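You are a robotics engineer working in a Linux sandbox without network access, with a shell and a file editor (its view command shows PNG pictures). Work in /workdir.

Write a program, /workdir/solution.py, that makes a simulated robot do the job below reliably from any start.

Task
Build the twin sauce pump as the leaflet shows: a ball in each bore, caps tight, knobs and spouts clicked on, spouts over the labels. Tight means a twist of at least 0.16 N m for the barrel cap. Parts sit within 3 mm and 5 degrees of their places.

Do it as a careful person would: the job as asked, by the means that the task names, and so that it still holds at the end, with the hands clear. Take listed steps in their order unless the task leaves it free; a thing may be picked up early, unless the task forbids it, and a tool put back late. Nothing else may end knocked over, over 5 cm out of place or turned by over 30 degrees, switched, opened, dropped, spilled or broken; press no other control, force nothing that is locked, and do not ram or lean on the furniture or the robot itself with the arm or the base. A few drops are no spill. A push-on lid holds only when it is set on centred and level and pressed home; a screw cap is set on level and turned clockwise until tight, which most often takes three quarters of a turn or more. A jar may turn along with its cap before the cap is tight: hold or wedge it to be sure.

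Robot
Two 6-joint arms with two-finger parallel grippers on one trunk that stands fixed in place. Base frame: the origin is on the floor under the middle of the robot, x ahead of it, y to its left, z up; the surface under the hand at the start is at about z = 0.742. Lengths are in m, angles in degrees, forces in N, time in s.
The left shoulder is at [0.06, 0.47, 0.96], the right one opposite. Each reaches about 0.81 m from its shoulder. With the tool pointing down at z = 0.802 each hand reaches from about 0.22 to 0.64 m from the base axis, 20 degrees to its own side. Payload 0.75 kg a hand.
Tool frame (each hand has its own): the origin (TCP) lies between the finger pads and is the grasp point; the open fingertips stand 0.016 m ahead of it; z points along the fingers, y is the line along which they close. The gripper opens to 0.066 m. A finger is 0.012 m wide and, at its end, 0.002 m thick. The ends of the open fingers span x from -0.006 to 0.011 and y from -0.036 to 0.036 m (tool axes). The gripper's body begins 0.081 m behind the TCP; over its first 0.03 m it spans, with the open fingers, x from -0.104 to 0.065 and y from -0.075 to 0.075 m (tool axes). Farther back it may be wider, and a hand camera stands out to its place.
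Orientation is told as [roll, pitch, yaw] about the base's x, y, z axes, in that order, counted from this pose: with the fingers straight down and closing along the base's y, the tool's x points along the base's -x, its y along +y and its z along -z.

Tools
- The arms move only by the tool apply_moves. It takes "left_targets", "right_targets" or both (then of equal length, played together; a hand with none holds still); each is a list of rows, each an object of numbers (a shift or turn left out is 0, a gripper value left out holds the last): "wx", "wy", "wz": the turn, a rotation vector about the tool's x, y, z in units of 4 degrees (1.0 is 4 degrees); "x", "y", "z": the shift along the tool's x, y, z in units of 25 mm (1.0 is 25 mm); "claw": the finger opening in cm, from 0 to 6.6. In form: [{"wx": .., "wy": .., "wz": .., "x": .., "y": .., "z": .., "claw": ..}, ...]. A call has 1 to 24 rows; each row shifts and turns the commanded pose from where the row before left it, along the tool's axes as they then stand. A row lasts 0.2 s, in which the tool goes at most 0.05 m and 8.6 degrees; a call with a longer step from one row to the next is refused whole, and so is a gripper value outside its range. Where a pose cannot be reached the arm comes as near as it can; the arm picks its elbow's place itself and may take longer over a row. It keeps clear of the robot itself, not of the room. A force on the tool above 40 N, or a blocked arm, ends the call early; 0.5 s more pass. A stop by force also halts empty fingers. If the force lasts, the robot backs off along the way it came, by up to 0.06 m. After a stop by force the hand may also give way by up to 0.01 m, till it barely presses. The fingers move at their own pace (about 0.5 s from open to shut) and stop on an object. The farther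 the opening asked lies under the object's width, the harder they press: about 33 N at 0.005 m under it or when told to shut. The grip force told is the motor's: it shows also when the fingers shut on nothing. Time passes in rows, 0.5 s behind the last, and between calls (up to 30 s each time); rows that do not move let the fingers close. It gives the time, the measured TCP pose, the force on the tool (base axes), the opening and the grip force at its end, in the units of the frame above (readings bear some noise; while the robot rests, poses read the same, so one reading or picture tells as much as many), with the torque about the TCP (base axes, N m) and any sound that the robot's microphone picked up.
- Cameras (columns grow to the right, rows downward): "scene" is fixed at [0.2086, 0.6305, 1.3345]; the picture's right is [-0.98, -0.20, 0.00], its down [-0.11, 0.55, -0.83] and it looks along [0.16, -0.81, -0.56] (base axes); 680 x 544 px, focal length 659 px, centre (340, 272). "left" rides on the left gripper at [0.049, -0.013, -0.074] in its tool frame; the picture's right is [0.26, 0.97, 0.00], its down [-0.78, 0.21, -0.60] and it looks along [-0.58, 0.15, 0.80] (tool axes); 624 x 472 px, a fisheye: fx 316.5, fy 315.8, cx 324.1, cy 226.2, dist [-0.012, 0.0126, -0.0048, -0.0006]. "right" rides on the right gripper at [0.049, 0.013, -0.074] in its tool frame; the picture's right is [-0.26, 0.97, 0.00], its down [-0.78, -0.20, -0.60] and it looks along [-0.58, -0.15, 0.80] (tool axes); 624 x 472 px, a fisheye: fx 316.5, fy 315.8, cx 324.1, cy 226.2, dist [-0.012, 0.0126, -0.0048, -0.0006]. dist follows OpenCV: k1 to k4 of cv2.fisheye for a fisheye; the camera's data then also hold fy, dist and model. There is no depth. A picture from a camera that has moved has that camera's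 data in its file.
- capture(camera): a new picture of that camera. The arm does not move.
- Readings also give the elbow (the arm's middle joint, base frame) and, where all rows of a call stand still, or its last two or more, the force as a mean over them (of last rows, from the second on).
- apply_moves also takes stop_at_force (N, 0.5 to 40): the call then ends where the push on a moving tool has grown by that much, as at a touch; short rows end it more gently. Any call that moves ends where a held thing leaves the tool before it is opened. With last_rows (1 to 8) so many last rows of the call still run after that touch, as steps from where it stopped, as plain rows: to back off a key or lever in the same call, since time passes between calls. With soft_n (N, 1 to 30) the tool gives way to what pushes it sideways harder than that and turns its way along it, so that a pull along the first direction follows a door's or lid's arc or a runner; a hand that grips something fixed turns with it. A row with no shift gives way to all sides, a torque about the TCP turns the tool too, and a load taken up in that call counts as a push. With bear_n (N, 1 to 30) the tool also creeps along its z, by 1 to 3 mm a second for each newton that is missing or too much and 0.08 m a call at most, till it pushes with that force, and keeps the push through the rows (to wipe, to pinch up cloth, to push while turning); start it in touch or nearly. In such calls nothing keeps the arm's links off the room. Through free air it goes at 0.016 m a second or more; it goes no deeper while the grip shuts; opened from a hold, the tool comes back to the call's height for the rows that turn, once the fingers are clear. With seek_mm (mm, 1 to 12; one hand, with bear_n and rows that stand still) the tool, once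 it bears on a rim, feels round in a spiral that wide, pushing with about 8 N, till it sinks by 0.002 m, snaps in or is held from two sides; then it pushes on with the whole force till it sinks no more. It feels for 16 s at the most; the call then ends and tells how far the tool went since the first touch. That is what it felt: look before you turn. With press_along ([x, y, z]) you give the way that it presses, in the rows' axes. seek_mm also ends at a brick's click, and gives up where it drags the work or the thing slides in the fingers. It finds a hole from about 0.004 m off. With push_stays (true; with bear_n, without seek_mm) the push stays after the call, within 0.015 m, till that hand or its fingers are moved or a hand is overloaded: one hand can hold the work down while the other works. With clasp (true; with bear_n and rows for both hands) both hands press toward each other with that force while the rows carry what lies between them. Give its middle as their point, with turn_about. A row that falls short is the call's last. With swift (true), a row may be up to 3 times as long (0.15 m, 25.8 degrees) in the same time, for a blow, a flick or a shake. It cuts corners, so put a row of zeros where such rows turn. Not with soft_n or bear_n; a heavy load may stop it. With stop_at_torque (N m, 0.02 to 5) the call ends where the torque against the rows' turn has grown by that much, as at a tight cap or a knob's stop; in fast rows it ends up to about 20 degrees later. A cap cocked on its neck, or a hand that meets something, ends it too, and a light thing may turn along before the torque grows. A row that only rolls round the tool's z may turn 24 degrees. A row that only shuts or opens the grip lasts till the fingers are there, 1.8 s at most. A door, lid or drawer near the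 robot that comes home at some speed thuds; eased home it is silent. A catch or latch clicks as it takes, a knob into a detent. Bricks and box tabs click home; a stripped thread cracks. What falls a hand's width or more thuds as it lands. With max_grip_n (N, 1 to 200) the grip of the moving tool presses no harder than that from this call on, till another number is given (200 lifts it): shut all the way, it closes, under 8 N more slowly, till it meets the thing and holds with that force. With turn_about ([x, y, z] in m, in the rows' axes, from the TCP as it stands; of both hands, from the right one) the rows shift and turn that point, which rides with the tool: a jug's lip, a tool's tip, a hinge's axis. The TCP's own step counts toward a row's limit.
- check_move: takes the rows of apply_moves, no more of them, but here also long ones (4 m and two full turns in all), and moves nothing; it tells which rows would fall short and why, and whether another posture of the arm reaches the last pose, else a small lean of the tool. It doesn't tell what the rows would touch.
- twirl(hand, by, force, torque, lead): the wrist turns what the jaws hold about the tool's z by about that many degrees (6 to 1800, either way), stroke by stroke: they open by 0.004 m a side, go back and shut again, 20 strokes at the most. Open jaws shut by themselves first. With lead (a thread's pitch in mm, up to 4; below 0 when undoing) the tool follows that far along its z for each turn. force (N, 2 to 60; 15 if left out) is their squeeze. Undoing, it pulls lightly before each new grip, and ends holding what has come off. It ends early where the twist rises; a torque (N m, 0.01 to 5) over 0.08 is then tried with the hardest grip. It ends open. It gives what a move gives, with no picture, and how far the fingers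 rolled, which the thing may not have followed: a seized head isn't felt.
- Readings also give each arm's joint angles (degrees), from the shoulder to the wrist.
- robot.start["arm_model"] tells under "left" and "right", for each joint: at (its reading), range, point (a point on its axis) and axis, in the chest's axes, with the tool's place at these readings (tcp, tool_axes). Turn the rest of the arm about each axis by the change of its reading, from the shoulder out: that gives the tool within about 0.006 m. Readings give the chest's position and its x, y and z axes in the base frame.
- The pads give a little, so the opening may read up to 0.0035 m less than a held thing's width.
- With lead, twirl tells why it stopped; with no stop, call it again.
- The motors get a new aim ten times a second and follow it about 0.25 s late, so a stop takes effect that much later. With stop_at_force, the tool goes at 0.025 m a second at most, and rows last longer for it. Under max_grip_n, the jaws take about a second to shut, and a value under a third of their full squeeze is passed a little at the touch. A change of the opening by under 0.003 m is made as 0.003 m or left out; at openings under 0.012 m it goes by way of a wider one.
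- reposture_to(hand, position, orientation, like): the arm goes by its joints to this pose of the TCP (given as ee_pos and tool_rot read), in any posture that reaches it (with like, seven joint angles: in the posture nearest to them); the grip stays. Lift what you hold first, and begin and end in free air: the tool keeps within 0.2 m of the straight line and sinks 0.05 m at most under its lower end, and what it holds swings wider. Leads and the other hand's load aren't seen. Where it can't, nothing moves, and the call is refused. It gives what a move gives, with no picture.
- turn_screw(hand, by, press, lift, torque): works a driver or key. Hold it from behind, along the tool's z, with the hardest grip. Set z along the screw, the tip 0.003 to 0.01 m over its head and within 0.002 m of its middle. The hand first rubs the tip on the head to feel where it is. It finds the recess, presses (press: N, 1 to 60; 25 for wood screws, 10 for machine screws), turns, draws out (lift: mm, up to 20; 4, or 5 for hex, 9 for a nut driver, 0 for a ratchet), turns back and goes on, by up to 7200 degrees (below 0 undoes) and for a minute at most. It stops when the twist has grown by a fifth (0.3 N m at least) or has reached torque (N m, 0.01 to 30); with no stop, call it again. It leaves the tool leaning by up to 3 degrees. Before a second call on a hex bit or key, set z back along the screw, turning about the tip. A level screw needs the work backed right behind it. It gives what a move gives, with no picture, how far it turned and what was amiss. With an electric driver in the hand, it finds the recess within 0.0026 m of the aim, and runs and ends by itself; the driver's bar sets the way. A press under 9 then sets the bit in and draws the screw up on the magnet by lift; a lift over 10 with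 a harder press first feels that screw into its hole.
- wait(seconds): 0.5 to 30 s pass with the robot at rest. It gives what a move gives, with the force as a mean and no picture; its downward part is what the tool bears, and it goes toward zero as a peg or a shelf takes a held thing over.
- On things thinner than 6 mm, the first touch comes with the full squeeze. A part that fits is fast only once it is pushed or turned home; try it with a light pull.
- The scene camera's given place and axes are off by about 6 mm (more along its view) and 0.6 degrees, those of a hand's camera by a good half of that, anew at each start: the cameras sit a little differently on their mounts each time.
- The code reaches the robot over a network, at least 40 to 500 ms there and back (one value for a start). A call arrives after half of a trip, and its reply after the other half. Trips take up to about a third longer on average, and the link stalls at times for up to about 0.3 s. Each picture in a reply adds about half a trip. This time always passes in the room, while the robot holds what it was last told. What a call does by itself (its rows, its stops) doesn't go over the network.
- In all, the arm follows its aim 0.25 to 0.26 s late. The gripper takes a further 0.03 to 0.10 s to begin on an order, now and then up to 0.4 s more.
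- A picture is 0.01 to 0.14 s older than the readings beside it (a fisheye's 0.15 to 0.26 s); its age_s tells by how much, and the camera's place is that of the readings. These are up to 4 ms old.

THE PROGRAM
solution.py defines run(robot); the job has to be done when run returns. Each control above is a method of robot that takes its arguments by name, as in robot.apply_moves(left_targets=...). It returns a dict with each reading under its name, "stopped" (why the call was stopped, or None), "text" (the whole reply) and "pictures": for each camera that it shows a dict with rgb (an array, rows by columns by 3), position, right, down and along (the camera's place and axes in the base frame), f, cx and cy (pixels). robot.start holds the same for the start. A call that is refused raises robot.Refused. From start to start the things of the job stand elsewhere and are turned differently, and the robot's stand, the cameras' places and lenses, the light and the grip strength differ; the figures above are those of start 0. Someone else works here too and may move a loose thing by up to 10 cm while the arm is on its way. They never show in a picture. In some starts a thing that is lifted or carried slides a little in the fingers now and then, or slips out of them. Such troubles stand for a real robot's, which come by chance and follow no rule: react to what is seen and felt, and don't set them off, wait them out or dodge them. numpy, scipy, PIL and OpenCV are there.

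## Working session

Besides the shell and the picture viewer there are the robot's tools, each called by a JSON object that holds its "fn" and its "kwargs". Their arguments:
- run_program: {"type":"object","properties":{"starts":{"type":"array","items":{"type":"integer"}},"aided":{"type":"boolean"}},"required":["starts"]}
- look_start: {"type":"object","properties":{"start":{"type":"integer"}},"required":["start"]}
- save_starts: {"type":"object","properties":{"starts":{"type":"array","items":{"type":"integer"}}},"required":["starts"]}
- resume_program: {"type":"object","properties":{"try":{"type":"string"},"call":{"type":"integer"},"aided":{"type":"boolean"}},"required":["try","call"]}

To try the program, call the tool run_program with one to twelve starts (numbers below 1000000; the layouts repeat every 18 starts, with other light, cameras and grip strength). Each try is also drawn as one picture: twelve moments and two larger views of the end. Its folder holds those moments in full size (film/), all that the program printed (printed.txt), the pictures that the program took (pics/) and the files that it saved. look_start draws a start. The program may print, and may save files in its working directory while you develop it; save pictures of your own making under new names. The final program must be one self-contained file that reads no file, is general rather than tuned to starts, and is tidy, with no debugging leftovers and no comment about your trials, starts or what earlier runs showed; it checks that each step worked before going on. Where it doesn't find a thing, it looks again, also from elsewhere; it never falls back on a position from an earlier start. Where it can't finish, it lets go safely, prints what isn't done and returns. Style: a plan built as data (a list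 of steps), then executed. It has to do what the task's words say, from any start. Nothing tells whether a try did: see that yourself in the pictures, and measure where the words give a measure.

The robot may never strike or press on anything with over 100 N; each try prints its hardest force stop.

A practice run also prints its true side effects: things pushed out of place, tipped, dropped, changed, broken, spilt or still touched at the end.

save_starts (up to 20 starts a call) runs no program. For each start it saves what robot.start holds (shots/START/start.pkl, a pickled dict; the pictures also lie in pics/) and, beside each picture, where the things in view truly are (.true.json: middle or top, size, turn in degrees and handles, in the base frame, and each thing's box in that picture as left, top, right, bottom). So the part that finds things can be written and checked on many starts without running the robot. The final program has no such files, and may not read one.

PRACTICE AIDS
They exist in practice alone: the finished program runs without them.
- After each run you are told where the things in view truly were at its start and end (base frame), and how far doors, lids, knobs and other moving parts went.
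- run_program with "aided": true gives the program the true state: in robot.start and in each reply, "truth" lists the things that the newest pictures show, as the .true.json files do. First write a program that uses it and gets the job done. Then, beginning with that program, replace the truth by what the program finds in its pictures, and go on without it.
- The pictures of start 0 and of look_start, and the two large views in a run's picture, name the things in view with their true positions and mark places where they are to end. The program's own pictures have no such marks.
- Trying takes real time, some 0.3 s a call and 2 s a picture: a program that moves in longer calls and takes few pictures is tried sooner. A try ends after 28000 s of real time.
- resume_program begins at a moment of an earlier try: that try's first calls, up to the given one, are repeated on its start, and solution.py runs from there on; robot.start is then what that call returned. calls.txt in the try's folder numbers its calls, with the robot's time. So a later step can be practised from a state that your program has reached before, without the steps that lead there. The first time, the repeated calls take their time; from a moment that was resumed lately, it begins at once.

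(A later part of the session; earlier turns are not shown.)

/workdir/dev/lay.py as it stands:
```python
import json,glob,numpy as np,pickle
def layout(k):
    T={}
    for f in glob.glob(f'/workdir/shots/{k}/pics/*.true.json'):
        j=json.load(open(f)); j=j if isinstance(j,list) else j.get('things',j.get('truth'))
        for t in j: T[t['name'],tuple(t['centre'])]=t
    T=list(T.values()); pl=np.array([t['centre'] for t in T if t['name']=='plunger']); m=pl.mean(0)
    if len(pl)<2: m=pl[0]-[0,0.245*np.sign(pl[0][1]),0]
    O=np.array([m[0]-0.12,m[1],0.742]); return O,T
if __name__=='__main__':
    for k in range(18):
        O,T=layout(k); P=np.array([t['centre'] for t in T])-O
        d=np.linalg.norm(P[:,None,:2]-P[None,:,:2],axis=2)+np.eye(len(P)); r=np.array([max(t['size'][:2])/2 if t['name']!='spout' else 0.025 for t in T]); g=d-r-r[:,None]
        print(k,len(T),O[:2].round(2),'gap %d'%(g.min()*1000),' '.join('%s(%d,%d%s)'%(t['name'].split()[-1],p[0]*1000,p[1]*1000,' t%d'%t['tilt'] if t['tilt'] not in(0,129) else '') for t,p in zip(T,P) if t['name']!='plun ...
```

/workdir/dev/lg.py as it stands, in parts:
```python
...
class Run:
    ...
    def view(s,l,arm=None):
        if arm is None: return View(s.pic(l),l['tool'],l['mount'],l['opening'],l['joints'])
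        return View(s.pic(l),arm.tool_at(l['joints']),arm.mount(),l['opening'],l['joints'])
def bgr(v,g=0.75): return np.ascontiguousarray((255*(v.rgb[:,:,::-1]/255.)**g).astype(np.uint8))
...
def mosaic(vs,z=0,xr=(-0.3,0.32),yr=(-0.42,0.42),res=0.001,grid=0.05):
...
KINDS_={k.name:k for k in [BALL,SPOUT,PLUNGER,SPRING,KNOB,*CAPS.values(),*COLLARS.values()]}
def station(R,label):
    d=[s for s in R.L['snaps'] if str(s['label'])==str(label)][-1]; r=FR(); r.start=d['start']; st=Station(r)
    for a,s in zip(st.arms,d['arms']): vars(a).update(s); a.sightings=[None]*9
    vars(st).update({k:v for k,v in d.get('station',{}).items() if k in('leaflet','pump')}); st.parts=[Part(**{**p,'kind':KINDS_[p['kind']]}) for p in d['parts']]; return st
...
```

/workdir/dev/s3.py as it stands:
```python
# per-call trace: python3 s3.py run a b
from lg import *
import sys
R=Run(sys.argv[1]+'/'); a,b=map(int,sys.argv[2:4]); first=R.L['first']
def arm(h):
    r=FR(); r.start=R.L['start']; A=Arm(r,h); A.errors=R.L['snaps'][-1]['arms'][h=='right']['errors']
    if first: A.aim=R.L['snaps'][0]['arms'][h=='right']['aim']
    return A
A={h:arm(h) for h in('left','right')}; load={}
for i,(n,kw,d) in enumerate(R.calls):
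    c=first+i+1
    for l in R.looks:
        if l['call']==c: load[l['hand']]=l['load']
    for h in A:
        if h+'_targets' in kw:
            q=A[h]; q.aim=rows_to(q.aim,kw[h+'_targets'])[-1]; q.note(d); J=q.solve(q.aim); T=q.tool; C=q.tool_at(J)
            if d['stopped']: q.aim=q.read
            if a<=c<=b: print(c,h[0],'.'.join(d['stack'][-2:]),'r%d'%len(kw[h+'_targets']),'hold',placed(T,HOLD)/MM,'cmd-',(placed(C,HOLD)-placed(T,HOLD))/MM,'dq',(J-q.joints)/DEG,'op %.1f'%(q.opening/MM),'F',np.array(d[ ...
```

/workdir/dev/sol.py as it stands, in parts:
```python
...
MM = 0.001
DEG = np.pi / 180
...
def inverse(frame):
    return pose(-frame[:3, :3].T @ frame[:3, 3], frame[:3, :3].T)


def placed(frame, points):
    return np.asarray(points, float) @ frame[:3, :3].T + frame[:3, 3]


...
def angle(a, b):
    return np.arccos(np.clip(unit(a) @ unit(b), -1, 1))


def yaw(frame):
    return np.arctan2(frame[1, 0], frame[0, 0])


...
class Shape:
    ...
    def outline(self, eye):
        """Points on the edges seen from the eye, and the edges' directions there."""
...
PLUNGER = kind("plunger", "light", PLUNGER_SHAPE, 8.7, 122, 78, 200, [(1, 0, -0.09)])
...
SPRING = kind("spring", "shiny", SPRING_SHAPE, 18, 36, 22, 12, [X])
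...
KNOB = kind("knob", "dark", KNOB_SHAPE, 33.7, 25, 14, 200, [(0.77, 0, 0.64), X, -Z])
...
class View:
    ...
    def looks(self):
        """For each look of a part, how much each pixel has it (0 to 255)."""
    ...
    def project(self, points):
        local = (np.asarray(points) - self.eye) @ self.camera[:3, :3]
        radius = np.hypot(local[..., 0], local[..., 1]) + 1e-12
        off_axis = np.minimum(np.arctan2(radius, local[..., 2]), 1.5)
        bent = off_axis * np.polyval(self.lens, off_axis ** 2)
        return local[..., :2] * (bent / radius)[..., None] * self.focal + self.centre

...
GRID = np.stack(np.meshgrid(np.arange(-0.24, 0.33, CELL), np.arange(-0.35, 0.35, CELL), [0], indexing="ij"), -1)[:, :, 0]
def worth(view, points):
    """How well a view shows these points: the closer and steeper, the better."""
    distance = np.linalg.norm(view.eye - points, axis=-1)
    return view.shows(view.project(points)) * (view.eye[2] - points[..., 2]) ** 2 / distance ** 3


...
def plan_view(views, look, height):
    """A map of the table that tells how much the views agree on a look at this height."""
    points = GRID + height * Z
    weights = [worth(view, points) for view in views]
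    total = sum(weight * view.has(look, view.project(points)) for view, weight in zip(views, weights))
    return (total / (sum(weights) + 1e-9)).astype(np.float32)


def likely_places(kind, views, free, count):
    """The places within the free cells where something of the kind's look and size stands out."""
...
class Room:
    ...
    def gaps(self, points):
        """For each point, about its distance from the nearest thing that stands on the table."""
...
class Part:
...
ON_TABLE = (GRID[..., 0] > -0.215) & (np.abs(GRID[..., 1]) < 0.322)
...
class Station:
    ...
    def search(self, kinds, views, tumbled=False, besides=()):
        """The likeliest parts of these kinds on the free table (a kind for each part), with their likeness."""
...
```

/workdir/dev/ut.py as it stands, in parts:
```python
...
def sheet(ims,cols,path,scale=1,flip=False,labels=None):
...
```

```bash
cd /workdir/dev; cat > v5.py <<'EOF'
# whole pictures: python3 v5.py run shot shot ...   (a-b for ranges)
from lg import *
import sys
R=Run(sys.argv[1]+'/'); S=[]
for a in sys.argv[2:]:
    S+=list(range(int(a.split('-')[0]),int(a.split('-')[-1])+1))
ims=[];lab=[]
for s in S:
    l=[l for l in R.looks if l['shot']==s][0]; v=R.view(l); im=bgr(v)
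    F=[f for f in R.L['fits'] if f['shot']==l['shot'] and f['name']!='pump']; t=''
    if F:
        f=max(F,key=lambda f:f['match']); sh=[q for k,q in KINDS_.items() if k.split()[-1]==f['name']][0].shape; t='%s %.2f'%(f['name'],f['match'])
        p,_=sh.outline(placed(inverse(f['pose']),v.eye))
        for q in v.project(placed(f['pose'],p)): cv2.circle(im,(int(q[0]*4),int(q[1]*4)),2,(0,255,0),-1,cv2.LINE_AA,2)
    ims.append(cv2.resize(im,(468,354),interpolation=cv2.INTER_AREA)); lab.append('%d %s %s'%(s,l['stack'][-2:][0] if l['stack'][-1] in('peer','measure') else l['stack'][-1],t))
ut.sheet(ims,min(4,len(ims)),'/workdir/tmp/a.png',labels=lab)
EOF
python3 v5.py 042_start207 163-174; python3 - <<'EOF'
from lg import *
R=Run('042_start207/')
for l in R.looks:
    if 161<=l['shot']<=174: print(l['shot'],l['call'],[(np.array(t['centre']).round(4).tolist(),t.get('yaw'),{k:v for k,v in t.items() if k in('tilt','up','lying')}) for t in l['truth'] if 'spring' in t['name']])
print([t for t in l['truth'] if 'spring' in t['name']][:1])
EOF
```

```text
161 1174 [([0.422, 0.162, 0.851], -67.0, {'tilt': 0}), ([0.555, 0.024, 0.76], -122.0, {'tilt': 0})]
162 1177 [([0.422, 0.162, 0.851], -67.0, {'tilt': 0}), ([0.555, 0.024, 0.76], -122.0, {'tilt': 0})]
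163 1180 [([0.422, 0.162, 0.851], -67.0, {'tilt': 0}), ([0.555, 0.024, 0.76], -122.0, {'tilt': 0})]
164 1194 [([0.422, 0.162, 0.851], -67.0, {'tilt': 0}), ([0.541, 0.052, 0.751], -153.0, {'tilt': 90})]
165 1198 [([0.422, 0.162, 0.851], -67.0, {'tilt': 0}), ([0.541, 0.052, 0.751], -153.0, {'tilt': 90})]
166 1200 [([0.422, 0.162, 0.851], -67.0, {'tilt': 0}), ([0.541, 0.052, 0.751], -153.0, {'tilt': 90})]
167 1202 [([0.422, 0.162, 0.851], -67.0, {'tilt': 0}), ([0.541, 0.052, 0.751], -153.0, {'tilt': 90})]
168 1204 [([0.422, 0.162, 0.851], -67.0, {'tilt': 0}), ([0.541, 0.052, 0.751], -153.0, {'tilt': 90})]
169 1206 [([0.422, 0.162, 0.851], -67.0, {'tilt': 0}), ([0.541, 0.052, 0.751], -153.0, {'tilt': 90})]
170 1209 [([0.422, 0.162, 0.851], -67.0, {'tilt': 0}), ([0.541, 0.052, 0.751], -153.0, {'tilt': 90})]
171 1224 [([0.422, 0.162, 0.851], -67.0, {'tilt': 0}), ([0.541, 0.109, 0.751], -156.0, {'tilt': 90})]
172 1227 [([0.422, 0.162, 0.851], -67.0, {'tilt': 0}), ([0.541, 0.109, 0.751], -156.0, {'tilt': 90})]
173 1231 [([0.422, 0.162, 0.851], -67.0, {'tilt': 0}), ([0.541, 0.109, 0.751], -156.0, {'tilt': 90})]
174 1233 [([0.422, 0.162, 0.851], -67.0, {'tilt': 0}), ([0.541, 0.109, 0.751], -156.0, {'tilt': 90})]
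[{'name': 'return spring', 'centre': [0.422, 0.162, 0.851], 'size': [0.018, 0.018, 0.036], 'yaw': -67.0, 'tilt': 0, 'foot_top_z': [0.833, 0.869]}]
```

View /workdir/tmp/a.png

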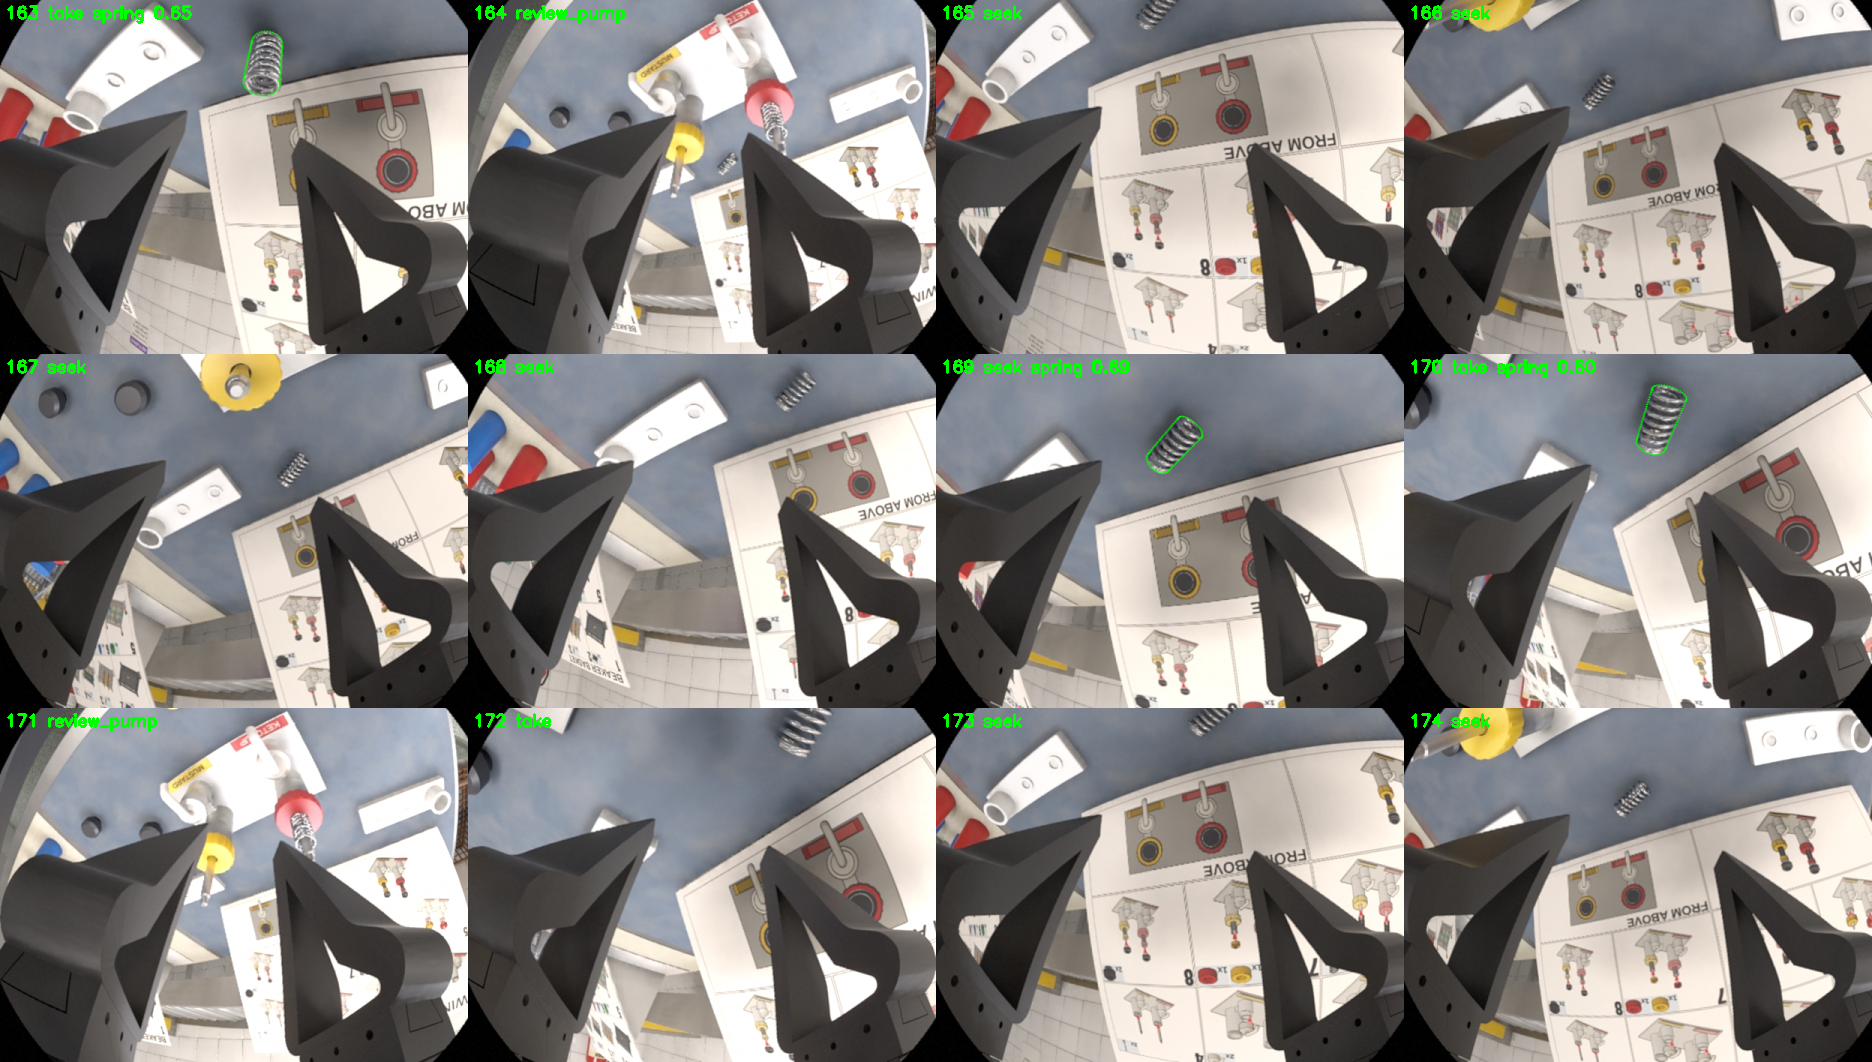

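```bash
cd /workdir/dev; python3 s3.py 042_start207 1208 1222; cat lay.py | head -20; python3 - <<'EOF'
from lg import *
R=Run('042_start207/')
O=np.array([0.52-0.12,0.11,0.742])
for s in (163,169,170):
    l=[l for l in R.looks if l['shot']==s][0]
    f=max([f for f in R.L['fits'] if f['shot']==s and f['name']=='spring'],key=lambda f:f['match'])
    t=[t for t in l['truth'] if 'spring' in t['name'] and t['centre'][2]<0.8][0]
    print(s,placed(f['pose'],SPRING.shape.middle)/MM,(np.array(t['centre'])-O)/MM,'axis',f['pose'][:3,2].round(2)*100,'tool y',l['tool'][:3,1]*100,'z',l['tool'][:3,2]*100, 'pump',l['pump'][:3,3]/MM)
R=Run('042_start113/'); last=None
for l in R.looks:
    p=l['pump']; 
    if last is None or np.linalg.norm(p[:2,3]-last[:2,3])>0.002 or abs(yaw(p)-yaw(last))>1.5*DEG: print(l['shot'],l['call'],l['stack'],p[:2,3]/MM,round(yaw(p)/DEG,1)); last=p
EOF
```

```text
1208 l take.go r8 hold [142.4 -65.3  57. ] cmd- [ 1.2  0.1 -4.3] dq [ 0.1  1.1 -1.3 -0.1  0.6  0.4] op 48.1 F [-13  11   2]   
1210 l grasp.jaws r4 hold [142.8 -66.2  56.8] cmd- [ 0.8  1.  -4.1] dq [ 0.1  0.8 -0.8  0.   0.4  0.3] op 29.9 F [-18  15   0]   
1211 l grasp.approach r2 hold [142.5 -63.7  52.3] cmd- [ 2.5 -0.5 11. ] dq [ 0.1 -1.1  0.2 -0.1 -0.   0.3] op 29.9 F [ 22 -17  -4]   
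1212 l approach.lower r3 hold [142.9 -64.8  44.8] cmd- [-1.2  3.3 -7.7] dq [ 0.2  0.5  0.4 -0.  -0.   0.2] op 29.9 F [-1  1  3]   
1213 l approach.lower r3 hold [141.4 -62.2  31. ] cmd- [ 0.2  2.4 -4.4] dq [ 0.1 -0.1  1.1  0.1 -1.  -0. ] op 29.9 F [-16  13   3]   
1214 l approach.lower r2 hold [143.  -62.9  28.4] cmd- [-0.4  2.9 -6.1] dq [ 0.1  0.1  0.8  0.2 -0.6 -0.1] op 29.9 F [-10   7   4]   
1215 l approach.lower r2 hold [144.8 -63.2  28.8] cmd- [-2.4  3.5 -9.1] dq [-0.   0.3  1.   0.4 -0.5 -0.3] op 29.9 F [ 3 -2  4]   
1216 l approach.lower r2 hold [145.3 -63.2  26.4] cmd- [ -3.    3.5 -10. ] dq [-0.   0.4  0.9  0.3 -0.4 -0.1] op 29.9 F [ 4 -2  4]   
1217 l grasp.lower r3 hold [144.  -61.2  15.4] cmd- [-3.4  2.1 -8.4] dq [-0.   0.4  0.7 -0.1 -0.3  0.1] op 29.9 F [-2  1  4]   
1218 l grasp.lower r2 hold [142.4 -60.3   8. ] cmd- [-2.  -0.2 -5.5] dq [ 0.   0.2  0.6 -0.5 -0.7  0.6] op 29.9 F [-14  10   4]   
1219 l shut.jaws r4 hold [142.7 -62.3   6.7] cmd- [-2.3  1.8 -4.2] dq [-0.  -0.2  1.1 -0.  -0.5 -0.1] op 0.0 F [-12   9   3]   
1220 l let_go.jaws r4 hold [142.6 -62.8   6.5] cmd- [-2.2  2.3 -4. ] dq [-0.  -0.2  1.1  0.1 -0.5 -0.2] op 29.9 F [ 7 -5  2]   
1221 l let_go.rise r7 hold [141.6 -61.   49.8] cmd- [ 3.5 -2.8 19.1] dq [-0.  -1.8  0.1  0.1 -0.   0.2] op 29.9 F [ 4 -3 -7]   
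1222 l let_go.rise r2 hold [143.3 -62.1  59.4] cmd- [ 1.7 -1.6 13.9] dq [-0.  -1.2 -0.1  0.1  0.4 -0. ] op 29.9 F [ 23 -19  -4]   
import json,glob,numpy as np,pickle
def layout(k):
    T={}
    for f in glob.glob(f'/workdir/shots/{k}/pics/*.true.json'):
        j=json.load(open(f)); j=j if isinstance(j,list) else j.get('things',j.get('truth'))
        for t in j: T[t['name'],tuple(t['centre'])]=t
    T=list(T.values()); pl=np.array([t['centre'] for t in T if t['name']=='plunger']); m=pl.mean(0)
    if len(pl)<2: m=pl[0]-[0,0.245*np.sign(pl[0][1]),0]
    O=np.array([m[0]-0.12,m[1],0.742]); return O,T
if __name__=='__main__':
    for k in range(18):
        O,T=layout(k); P=np.array([t['centre'] for t in T])-O
        d=np.linalg.norm(P[:,None,:2]-P[None,:,:2],axis=2)+np.eye(len(P)); r=np.array([max(t['size'][:2])/2 if t['name']!='spout' else 0.025 for t in T]); g=d-r-r[:,None]
        print(k,len(T),O[:2].round(2),'gap %d'%(g.min()*1000),' '.join('%s(%d,%d%s)'%(t['name'].split()[-1],p[0]*1000,p[1]*1000,' t%d'%t['tilt'] if t['tilt'] not in(0,129) else '') for t,p in zip(T,P) if t['name']!='plunger' and (p[0]>0.15 or p[0]<-0.175 or abs(p[1])>0.28 or t['tilt'] not in (0,129))))
163 [155.4 -87.4  17.1] [155. -86.  18.] axis [ -4.   2. 100.] tool y [71.  70.4 -0.8] z [ 36.9 -38.2 -84.7] pump [-2.1  1.9  0. ]
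169 [140.9 -58.7   8.3] [141. -58.   9.] axis [ 47. -88.  -6.] tool y [65.1 75.9 -0.3] z [ 19.  -16.7 -96.7] pump [-2.7  2.5  0. ]
170 [141.  -58.8   8.5] [141. -58.   9.] axis [ 46. -89.  -5.] tool y [88.3 46.9  0.2] z [ 14.8 -27.7 -94.9] pump [-2.7  2.5  0. ]
1 3 (0, 'get_ready', 'survey', 'calibrate', 'find_pump') [0. 0.] 0.0
59 352 (8, 'set_on', 'insert', 'fetch', 'carry_out', 'take') [0.6 2.1] -0.1
61 386 (8, 'set_on', 'insert', 'slide_on', 'measure') [ 0.1 -0.4] 0.0
74 542 (10, 'screw_on', 'tighten') [3.7 2.4] -0.0
75 562 (10, 'screw_on', 'tighten') [8.8 3.2] -0.0
76 582 (10, 'screw_on', 'tighten') [13.6  3.1] -0.0
77 602 (10, 'screw_on', 'tighten') [18.8  3.1] -0.0
78 623 (10, 'screw_on', 'tighten') [25.5  3.2] -0.0
80 643 (10, 'screw_on', 'confirm', 'peer') [13.1  6.4] -4.2
81 646 (11, 'screw_on', 'insert', 'fetch', 'carry_out', 'take') [17.3  8.1] -9.1
90 773 (11, 'screw_on', 'tighten') [18.9  6.5] -9.1
93 821 (11, 'screw_on', 'tighten') [19.5  3.7] -9.1
96 868 (11, 'screw_on', 'tighten') [23.4  2.7] -9.1
```

```bash
cd /workdir/dev; cat >> lg.py <<'EOF'
def at_look(R,shot):
    """station as it was at a look"""
    l=[l for l in R.looks if l['shot']==shot][0]; st=station(R,max(s['label'] for s in R.L['snaps'] if s['label']<=l['stack'][0])); st.pump=l['pump']
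    st.parts=[Part(KINDS_[n],p,built=b) for n,p,b in l['parts']]; return st,l
def origin(R):
    T=[t for l in R.looks[:30] for t in (l['truth'] or []) if t['name']=='plunger']; P={round(t['centre'][1],2):t['centre'] for t in T}; P=np.array(list(P.values()))
    return np.array([P[:,0].mean()-0.12,(P[:,1].max()+P[:,1].min())/2,0.742])
def truths(R,l,word):
    O=origin(R); return [((np.array(t['centre'])-O)/MM,t['tilt']) for t in l['truth'] or [] if word in t['name']]
EOF
python3 - <<'EOF'
from lg import *
R=Run('042_start207/')
for l in R.looks:
    if l['shot']>=172 and l['shot']<=190: print(l['shot'],l['hand'],l['stack'][-3:],[(round(f['match'],2),(placed(f['pose'],SPRING.shape.middle)/MM).round()) for f in R.L['fits'] if f['shot']==l['shot'] and f['name']=='spring'],len(l['parts']),[(p[:3,3]/MM).round() for n,p,b in l['parts'] if n=='spring' and not b])
st,l=at_look(R,176); print(truths(R,l,'spring'))
vs=[R.view(l) for l in R.looks if 173<=l['shot']<=176]
room=st.room(); free = ON_TABLE & (np.array([room.gaps(row) for row in GRID]) > 4 * MM)
print(likely_places(SPRING,vs,free,5)/MM)
print([(m,p.middle/MM,p.tilt/DEG) for m,p in st.search([SPRING],vs,True)])
EOF
```

```text
172 left ('fetch', 'carry_out', 'take') [] 16 [array([133., -43.,   9.])]
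173 left ('take', 'seek', 'peer') [] 15 []
174 left ('take', 'seek', 'peer') [] 15 []
175 left ('take', 'seek', 'peer') [] 15 []
176 left ('take', 'seek', 'peer') [] 15 []
177 left ('take', 'seek', 'peer') [(np.float64(0.37), array([140.,  -2.,   8.]))] 16 [array([136.,  16.,   9.])]
178 left ('take', 'seek', 'peer') [] 16 [array([163., 318.,   9.])]
179 right ('take', 'seek', 'peer') [] 16 [array([ 170., -279.,    9.])]
180 right ('take', 'seek', 'peer') [] 15 []
181 right ('take', 'seek', 'peer') [] 15 []
182 right ('take', 'seek', 'peer') [] 15 []
183 right ('take', 'seek', 'peer') [] 15 []
184 right ('take', 'seek', 'peer') [] 15 []
185 left ('take', 'seek', 'peer') [] 15 []
186 left ('take', 'seek', 'peer') [] 15 []
187 left ('take', 'seek', 'peer') [] 15 []
188 left ('take', 'seek', 'peer') [] 15 []
189 left ('take', 'seek', 'peer') [] 15 []
190 left ('recover', 'review_pump', 'peer') [] 15 []
[(array([ 22.,  52., 109.]), 0), (array([141.,  -1.,   9.]), 90)]
[[ 126.  280.    0.]
 [ 132.    8.    0.]
 [ 158. -272.    0.]
 [ 144.  -10.    0.]
 [  86.  190.    0.]]
[(np.float64(0.6459735298632355), array([141. ,  -1. ,   8.8]), np.float64(89.99999999990999))]
```

```bash
cd /workdir/dev; python3 - <<'EOF'
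from lg import *
R=Run('042_start216/')
for l in R.looks:
    if l['shot']>=136 and l['shot']<=167: print(l['shot'],l['call'],l['hand'][0],l['stack'][0],l['stack'][-3:],[(round(float(f['match']),2),(placed(f['pose'],KNOB.shape.middle)/MM).round(),round(angle(f['pose'][:3,2],Z)/DEG)) for f in sorted([f for f in R.L['fits'] if f['shot']==l['shot'] and f['name']=='knob'],key=lambda f:-f['match'])[:1]],[((p[:3,3]/MM).round(),round(angle(p[:3,2],Z)/DEG)) for n,p,b in l['parts'] if n=='knob' and not b],'T',[(p.round(),t) for p,t in truths(R,l,'knob')])
EOF
python3 v5.py 042_start216 136 141-148 151-153
```

```text
136 1022 r 16 ('fetch', 'carry_out', 'take') [(0.95, array([-112.,  -50.,   13.]), 0)] [(array([-111.,  -51.,    0.]), 0), (array([-102., -141.,    0.]), 0)] T [(array([-112.,  -50.,   12.]), 0), (array([ -39., -141.,   12.]), 0)]
137 1038 r 16 ('recover', 'review_pump', 'peer') [] [(array([-102., -141.,    0.]), 0)] T [(array([-111.,  -48.,   12.]), 0), (array([ -39., -141.,   12.]), 0)]
138 1042 r 16 ('recover', 'seek', 'peer') [] [(array([-102., -141.,    0.]), 0)] T [(array([-111.,  -48.,   12.]), 0), (array([ -39., -141.,   12.]), 0)]
139 1044 r 16 ('recover', 'seek', 'peer') [] [(array([-102., -141.,    0.]), 0)] T [(array([-111.,  -48.,   12.]), 0), (array([ -39., -141.,   12.]), 0)]
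140 1046 r 16 ('recover', 'seek', 'peer') [] [(array([-102., -141.,    0.]), 0)] T [(array([-111.,  -48.,   12.]), 0), (array([ -39., -141.,   12.]), 0)]
141 1048 r 16 ('recover', 'seek', 'peer') [] [(array([-102., -141.,    0.]), 0)] T [(array([-111.,  -48.,   12.]), 0), (array([ -39., -141.,   12.]), 0)]
142 1050 r 16 ('recover', 'seek', 'peer') [(0.58, array([ 200., -302.,   17.]), 85)] [(array([-102., -141.,    0.]), 0), (array([ 178., -279.,    7.]), 50)] T [(array([-111.,  -48.,   12.]), 0), (array([ -39., -141.,   12.]), 0)]
143 1053 r 16 ('fetch', 'carry_out', 'take') [(0.1, array([ -77., -154.,   13.]), 4)] [(array([-102., -141.,    0.]), 0), (array([ 200., -289.,   16.]), 85)] T [(array([-111.,  -48.,   12.]), 0), (array([ -39., -141.,   12.]), 0)]
144 1057 r 16 ('take', 'seek', 'peer') [] [(array([ 200., -289.,   16.]), 85)] T [(array([-111.,  -48.,   12.]), 0), (array([ -39., -141.,   12.]), 0)]
145 1059 r 16 ('take', 'seek', 'peer') [] [(array([ 200., -289.,   16.]), 85)] T [(array([-111.,  -48.,   12.]), 0), (array([ -39., -141.,   12.]), 0)]
146 1061 r 16 ('take', 'seek', 'peer') [] [(array([ 200., -289.,   16.]), 85)] T [(array([-111.,  -48.,   12.]), 0), (array([ -39., -141.,   12.]), 0)]
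147 1063 r 16 ('take', 'seek', 'peer') [] [(array([ 200., -289.,   16.]), 85)] T [(array([-111.,  -48.,   12.]), 0), (array([ -39., -141.,   12.]), 0)]
148 1065 r 16 ('take', 'seek', 'peer') [(0.9, array([ -39., -141.,   12.]), 0)] [(array([ 200., -289.,   16.]), 85), (array([ -41., -142.,    0.]), 0)] T [(array([-111.,  -48.,   12.]), 0), (array([ -39., -141.,   12.]), 0)]
149 1068 r 16 ('fetch', 'carry_out', 'take') [(0.94, array([ -39., -141.,   12.]), 0)] [(array([ 200., -289.,   16.]), 85), (array([ -39., -141.,   -0.]), 0)] T [(array([-111.,  -48.,   12.]), 0), (array([ -39., -141.,   12.]), 0)]
150 1081 r 16 ('insert', 'hover', 'measure') [(0.78, array([ 17.,  44., 187.]), 1)] [(array([ 200., -289.,   16.]), 85), (array([ -39., -141.,   -0.]), 0)] T [(array([-111.,  -48.,   12.]), 0), (array([ 17.,  43., 187.]), 1)]
151 1092 r 16 ('insert', 'slide_on', 'measure') [(0.78, array([ 17.,  48., 157.]), 0)] [(array([ 200., -289.,   16.]), 85), (array([ -39., -141.,   -0.]), 0)] T [(array([-111.,  -48.,   12.]), 0), (array([ 18.,  47., 157.]), 0)]
152 1099 r 16 ('click_on', 'check', 'confirm') [(0.8, array([ 17.,  48., 155.]), 0)] [(array([ 200., -289.,   16.]), 85)] T [(array([-111.,  -48.,   12.]), 0), (array([ 17.,  47., 155.]), 0)]
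153 1103 r 17 ('fetch', 'carry_out', 'take') [(0.17, array([ 224., -288.,   13.]), 176)] [(array([ 200., -289.,   16.]), 85)] T [(array([-111.,  -48.,   12.]), 0), (array([ 17.,  47., 155.]), 0)]
154 1108 r 17 ('take', 'seek', 'peer') [] [] T [(array([-111.,  -48.,   12.]), 0), (array([ 17.,  47., 155.]), 0)]
155 1110 r 17 ('take', 'seek', 'peer') [] [] T [(array([-111.,  -48.,   12.]), 0), (array([ 17.,  47., 155.]), 0)]
156 1112 r 17 ('take', 'seek', 'peer') [] [] T [(array([-111.,  -48.,   12.]), 0), (array([ 17.,  47., 155.]), 0)]
157 1114 r 17 ('take', 'seek', 'peer') [] [] T [(array([-111.,  -48.,   12.]), 0), (array([ 17.,  47., 155.]), 0)]
158 1116 r 17 ('take', 'seek', 'peer') [(0.39, array([ 111., -270.,   17.]), 83)] [(array([  75., -248.,   17.]), 90)] T [(array([-111.,  -48.,   12.]), 0), (array([ 17.,  47., 155.]), 0)]
159 1118 r 17 ('take', 'seek', 'peer') [(0.45, array([ 101., -296.,   17.]), 93)] [(array([  93., -279.,   17.]), 90)] T [(array([-111.,  -48.,   12.]), 0), (array([ 17.,  47., 155.]), 0)]
160 1120 r 17 ('take', 'seek', 'peer') [(0.22, array([  80., -193.,   17.]), 86)] [(array([  73., -210.,   17.]), 90)] T [(array([-111.,  -48.,   12.]), 0), (array([ 17.,  47., 155.]), 0)]
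161 1122 r 17 ('take', 'seek', 'peer') [] [] T [(array([-111.,  -48.,   12.]), 0), (array([ 17.,  47., 155.]), 0)]
162 1124 r 17 ('take', 'seek', 'peer') [] [] T [(array([-111.,  -48.,   12.]), 0), (array([ 17.,  47., 155.]), 0)]
163 1126 r 17 ('take', 'seek', 'peer') [] [] T [(array([-111.,  -48.,   12.]), 0), (array([ 17.,  47., 155.]), 0)]
164 1128 r 17 ('take', 'seek', 'peer') [] [] T [(array([-111.,  -48.,   12.]), 0), (array([ 17.,  47., 155.]), 0)]
165 1130 r 17 ('take', 'seek', 'peer') [] [] T [(array([-111.,  -48.,   12.]), 0), (array([ 17.,  47., 155.]), 0)]
166 1133 l 17 ('take', 'seek', 'peer') [(0.58, array([269., 324.,  17.]), 88)] [(array([302., 298.,  17.]), 90)] T [(array([-111.,  -48.,   12.]), 0), (array([ 17.,  47., 155.]), 0)]
167 1138 r 17 ('recover', 'review_pump', 'peer') [] [(array([269., 337.,  16.]), 88)] T [(array([-111.,  -48.,   12.]), 0), (array([ 17.,  47., 155.]), 0)]
```

View /workdir/tmp/a.png

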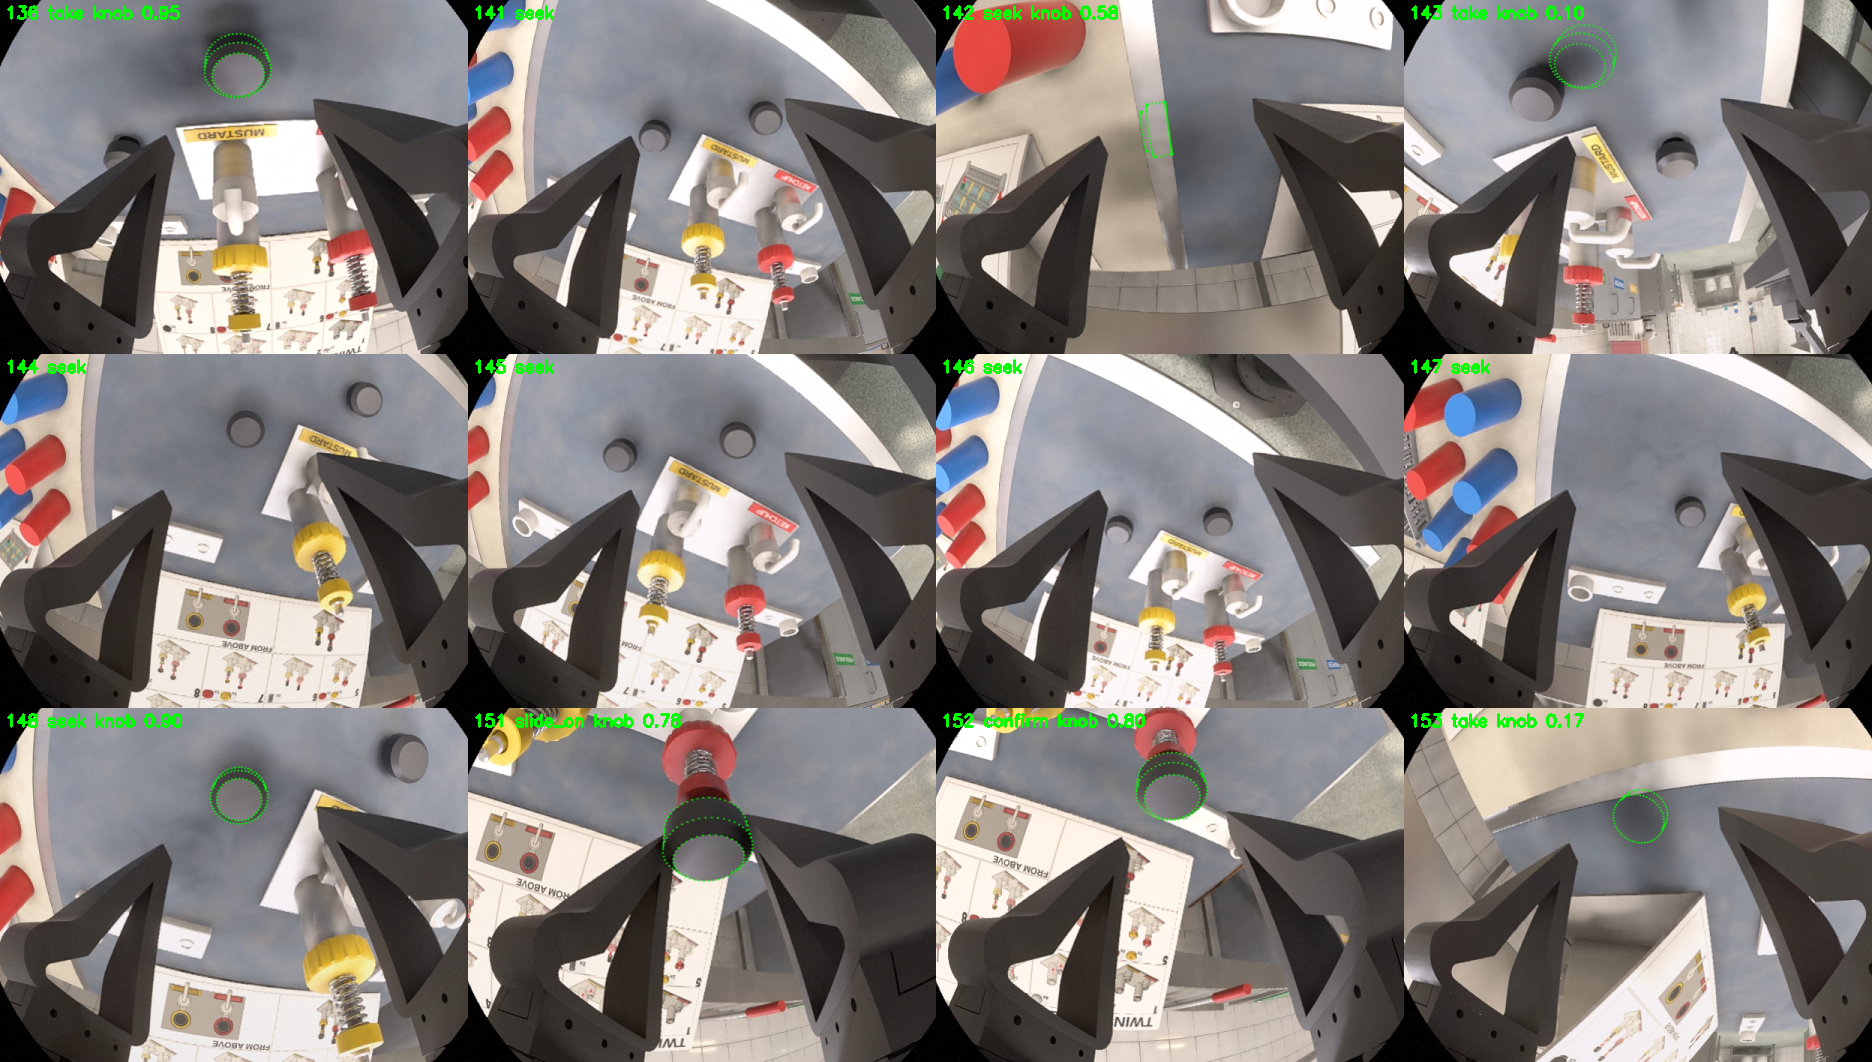

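```bash
cd /workdir/dev; python3 - <<'EOF'
from lg import *
R=Run('042_start216/')
st,l=at_look(R,141)
vs=[R.view(l) for l in R.looks if 138<=l['shot']<=141]
room=st.room(); free = ON_TABLE & (np.array([room.gaps(row) for row in GRID]) > 4 * MM)
print(likely_places(KNOB,vs,free,12)[:,:2].T/MM)
ev=plan_view(vs,'dark',0.017); W=np.max([worth(v,GRID) for v in vs],0)
f=lambda a: cv2.resize(np.clip(a[::-1,::-1]*255,0,255).astype(np.uint8),None,fx=2,fy=2)
m=mosaic(vs,0.017,xr=(-0.24,0.33),yr=(-0.35,0.35)); h,w=f(ev).shape
g=lambda a: cv2.cvtColor(f(a),cv2.COLOR_GRAY2BGR)
cv2.imwrite('../tmp/a.png',np.vstack([np.hstack([cv2.resize(m,(w,h)),g(ev*(0.5+0.5*free))]),np.hstack([g(W/5),cv2.resize(cv2.cvtColor(vs[3].looks['dark'],cv2.COLOR_GRAY2BGR),(w,h))])]))
print(W.max())
EOF
```

```text
[[ -58.  190. -136.  166.  -80.  172.  100.   40.  -76.   72.  -78.  162.]
 [-138. -286.  -54.   28.   22.  304.  -36.  290.  -78. -236.   66. -160.]]
4.31611566084611
```

View /workdir/tmp/a.png

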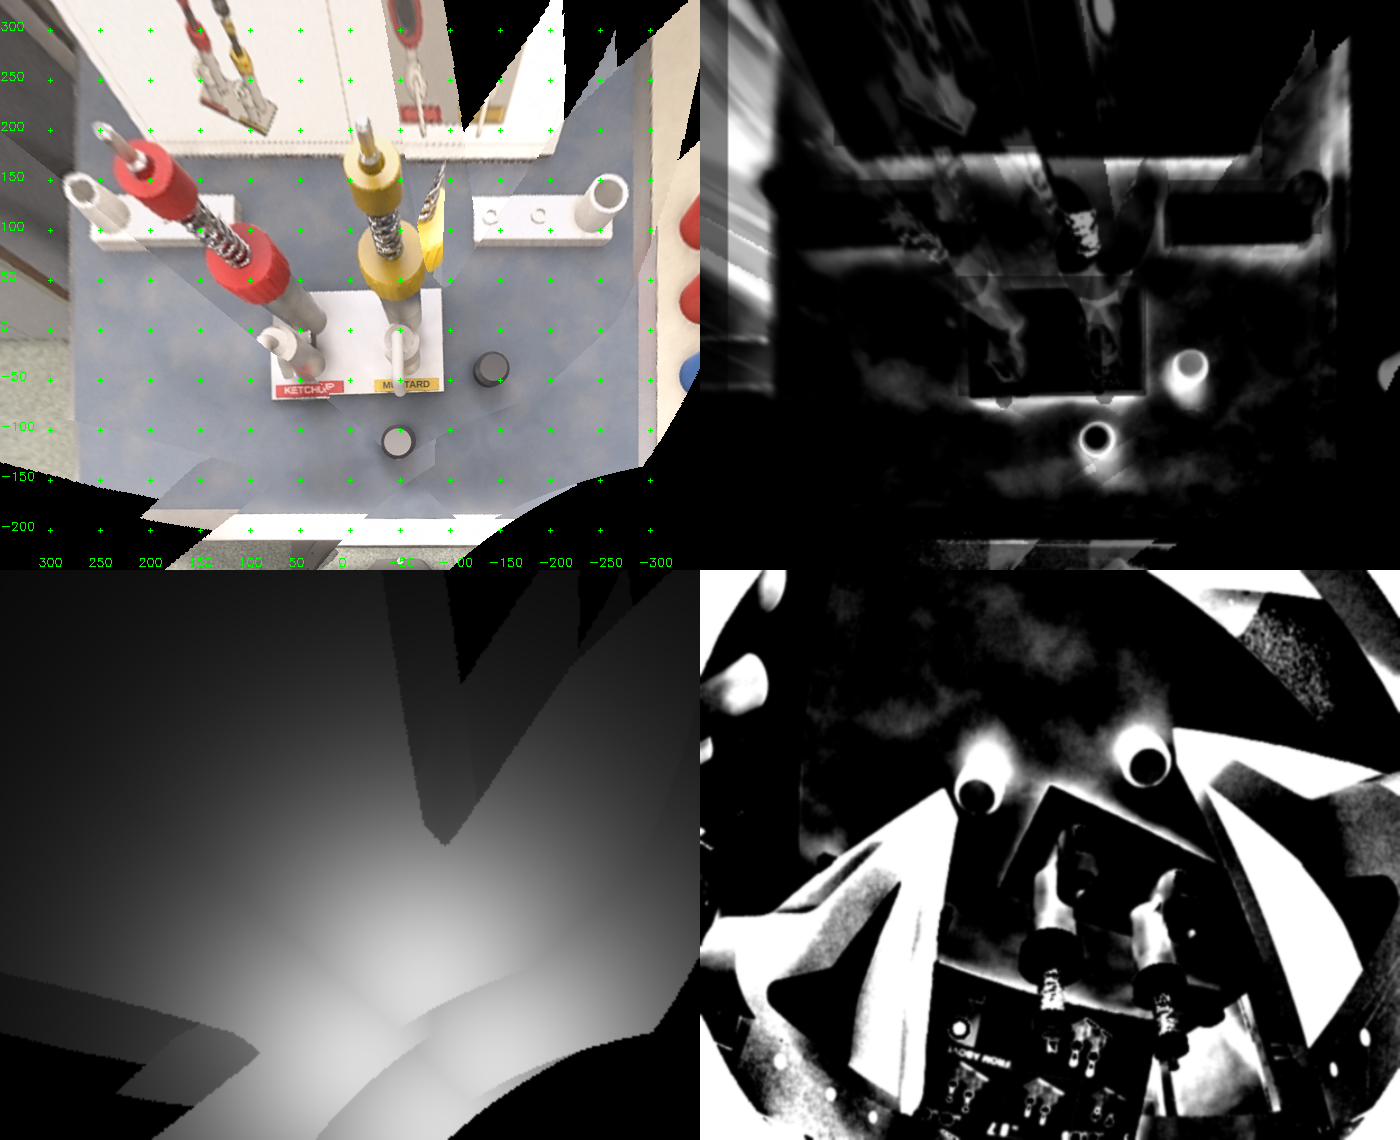

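```bash
cd /workdir/dev; python3 - <<'EOF'
from lg import *
R=Run('042_start205/')
for l in R.looks:
    if l['shot']>=118 and l['shot']<=144: print(l['shot'],l['call'],l['hand'][0],l['stack'][0],l['stack'][-3:],[(round(float(f['match']),2),(placed(f['pose'],PLUNGER.shape.middle)/MM).round(),round(angle(f['pose'][:3,2],Z)/DEG)) for f in sorted([f for f in R.L['fits'] if f['shot']==l['shot'] and f['name']=='plunger'],key=lambda f:-f['match'])[:1]],[((placed(p,PLUNGER.shape.middle)/MM).round(),round(angle(p[:3,2],Z)/DEG)) for n,p,b in l['parts'] if n=='plunger' and not b],'T',[(p.round(),t) for p,t in truths(R,l,'plunger') if p[2]>15])
EOF
python3 v5.py 042_start205 118 119 123-126 137-139 141-143
```

```text
118 640 l 8 ('fetch', 'carry_out', 'take') [(0.86, array([120., 245.,  73.]), 0)] [(array([ 120., -245.,   72.]), 0), (array([120., 245.,  72.]), 0)] T [(array([120., 245.,  73.]), 0), (array([ 120., -245.,   73.]), 0)]
119 660 r 8 ('recover', 'review_pump', 'peer') [] [(array([ 120., -245.,   72.]), 0)] T [(array([165., 274.,  24.]), 113), (array([ 120., -245.,   73.]), 0)]
120 665 l 8 ('recover', 'seek', 'peer') [] [(array([ 120., -245.,   72.]), 0)] T [(array([165., 274.,  24.]), 113), (array([ 120., -245.,   73.]), 0)]
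121 667 l 8 ('recover', 'seek', 'peer') [] [(array([ 120., -245.,   72.]), 0)] T [(array([165., 274.,  24.]), 113), (array([ 120., -245.,   73.]), 0)]
122 669 l 8 ('recover', 'seek', 'peer') [] [(array([ 120., -245.,   72.]), 0)] T [(array([165., 274.,  24.]), 113), (array([ 120., -245.,   73.]), 0)]
123 671 l 8 ('recover', 'seek', 'peer') [] [(array([ 120., -245.,   72.]), 0)] T [(array([165., 274.,  24.]), 113), (array([ 120., -245.,   73.]), 0)]
124 673 l 8 ('recover', 'seek', 'peer') [] [(array([ 120., -245.,   72.]), 0)] T [(array([165., 274.,  24.]), 113), (array([ 120., -245.,   73.]), 0)]
125 675 l 8 ('recover', 'seek', 'peer') [] [(array([ 120., -245.,   72.]), 0)] T [(array([165., 274.,  24.]), 113), (array([ 120., -245.,   73.]), 0)]
126 677 l 8 ('recover', 'seek', 'peer') [] [(array([ 120., -245.,   72.]), 0)] T [(array([165., 274.,  24.]), 113), (array([ 120., -245.,   73.]), 0)]
127 679 l 8 ('recover', 'seek', 'peer') [] [(array([ 120., -245.,   72.]), 0)] T [(array([165., 274.,  24.]), 113), (array([ 120., -245.,   73.]), 0)]
128 681 l 8 ('recover', 'seek', 'peer') [] [(array([ 120., -245.,   72.]), 0)] T [(array([165., 274.,  24.]), 113), (array([ 120., -245.,   73.]), 0)]
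129 684 r 8 ('recover', 'seek', 'peer') [] [(array([ 120., -245.,   72.]), 0)] T [(array([165., 274.,  24.]), 113), (array([ 120., -245.,   73.]), 0)]
130 686 r 8 ('recover', 'seek', 'peer') [] [(array([ 120., -245.,   72.]), 0)] T [(array([165., 274.,  24.]), 113), (array([ 120., -245.,   73.]), 0)]
131 688 r 8 ('recover', 'seek', 'peer') [] [(array([ 120., -245.,   72.]), 0)] T [(array([165., 274.,  24.]), 113), (array([ 120., -245.,   73.]), 0)]
132 690 r 8 ('recover', 'seek', 'peer') [] [(array([ 120., -245.,   72.]), 0)] T [(array([165., 274.,  24.]), 113), (array([ 120., -245.,   73.]), 0)]
133 692 r 8 ('recover', 'seek', 'peer') [] [(array([ 120., -245.,   72.]), 0)] T [(array([165., 274.,  24.]), 113), (array([ 120., -245.,   73.]), 0)]
134 694 r 8 ('recover', 'seek', 'peer') [(0.32, array([-161., -305.,    9.]), 89)] [(array([ 120., -245.,   72.]), 0), (array([-161., -303.,    9.]), 95)] T [(array([165., 274.,  24.]), 113), (array([ 120., -245.,   73.]), 0)]
135 697 r 8 ('fetch', 'carry_out', 'take') [(0.75, array([ 119., -245.,   73.]), 0)] [(array([ 120., -245.,   72.]), 0), (array([-161., -305.,    9.]), 89)] T [(array([165., 274.,  24.]), 113), (array([ 120., -245.,   73.]), 0)]
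136 714 r 8 ('insert', 'hover', 'measure') [(0.84, array([ 28.,  49., 178.]), 2)] [(array([ 119., -245.,   73.]), 0), (array([-161., -305.,    9.]), 89)] T [(array([165., 274.,  24.]), 113), (array([ 28.,  48., 179.]), 2)]
137 728 r 8 ('insert', 'slide_on', 'measure') [(0.75, array([26., 50., 91.]), 1)] [(array([ 119., -245.,   73.]), 0), (array([-161., -305.,    9.]), 89)] T [(array([165., 274.,  24.]), 113), (array([25., 49., 92.]), 1)]
138 732 r 8 ('set_on', 'check', 'confirm') [(0.82, array([24., 50., 92.]), 1)] [(array([-161., -305.,    9.]), 89)] T [(array([165., 274.,  24.]), 113), (array([25., 50., 91.]), 0)]
139 735 r 9 ('fetch', 'carry_out', 'take') [(0.33, array([-161., -302.,    9.]), 87)] [(array([-161., -305.,    9.]), 89)] T [(array([165., 274.,  24.]), 113), (array([25., 50., 91.]), 0)]
140 749 r 9 ('recover', 'review_pump', 'peer') [] [(array([-161., -302.,    9.]), 87)] T [(array([165., 274.,  24.]), 113), (array([25., 50., 91.]), 0)]
141 752 r 9 ('fetch', 'carry_out', 'take') [(0.36, array([-161., -302.,    9.]), 87)] [(array([-161., -302.,    9.]), 87)] T [(array([165., 274.,  24.]), 113), (array([25., 50., 91.]), 0)]
142 766 r 9 ('recover', 'review_pump', 'peer') [] [(array([-161., -302.,    9.]), 87)] T [(array([165., 274.,  24.]), 113), (array([25., 50., 91.]), 0)]
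143 769 r 9 ('fetch', 'carry_out', 'take') [(0.36, array([-160., -302.,    9.]), 85)] [(array([-161., -302.,    9.]), 87)] T [(array([165., 274.,  24.]), 113), (array([25., 50., 91.]), 0)]
144 782 r 9 ('recover', 'review_pump', 'peer') [] [(array([-160., -302.,    9.]), 85)] T [(array([165., 274.,  24.]), 113), (array([25., 50., 91.]), 0)]
```

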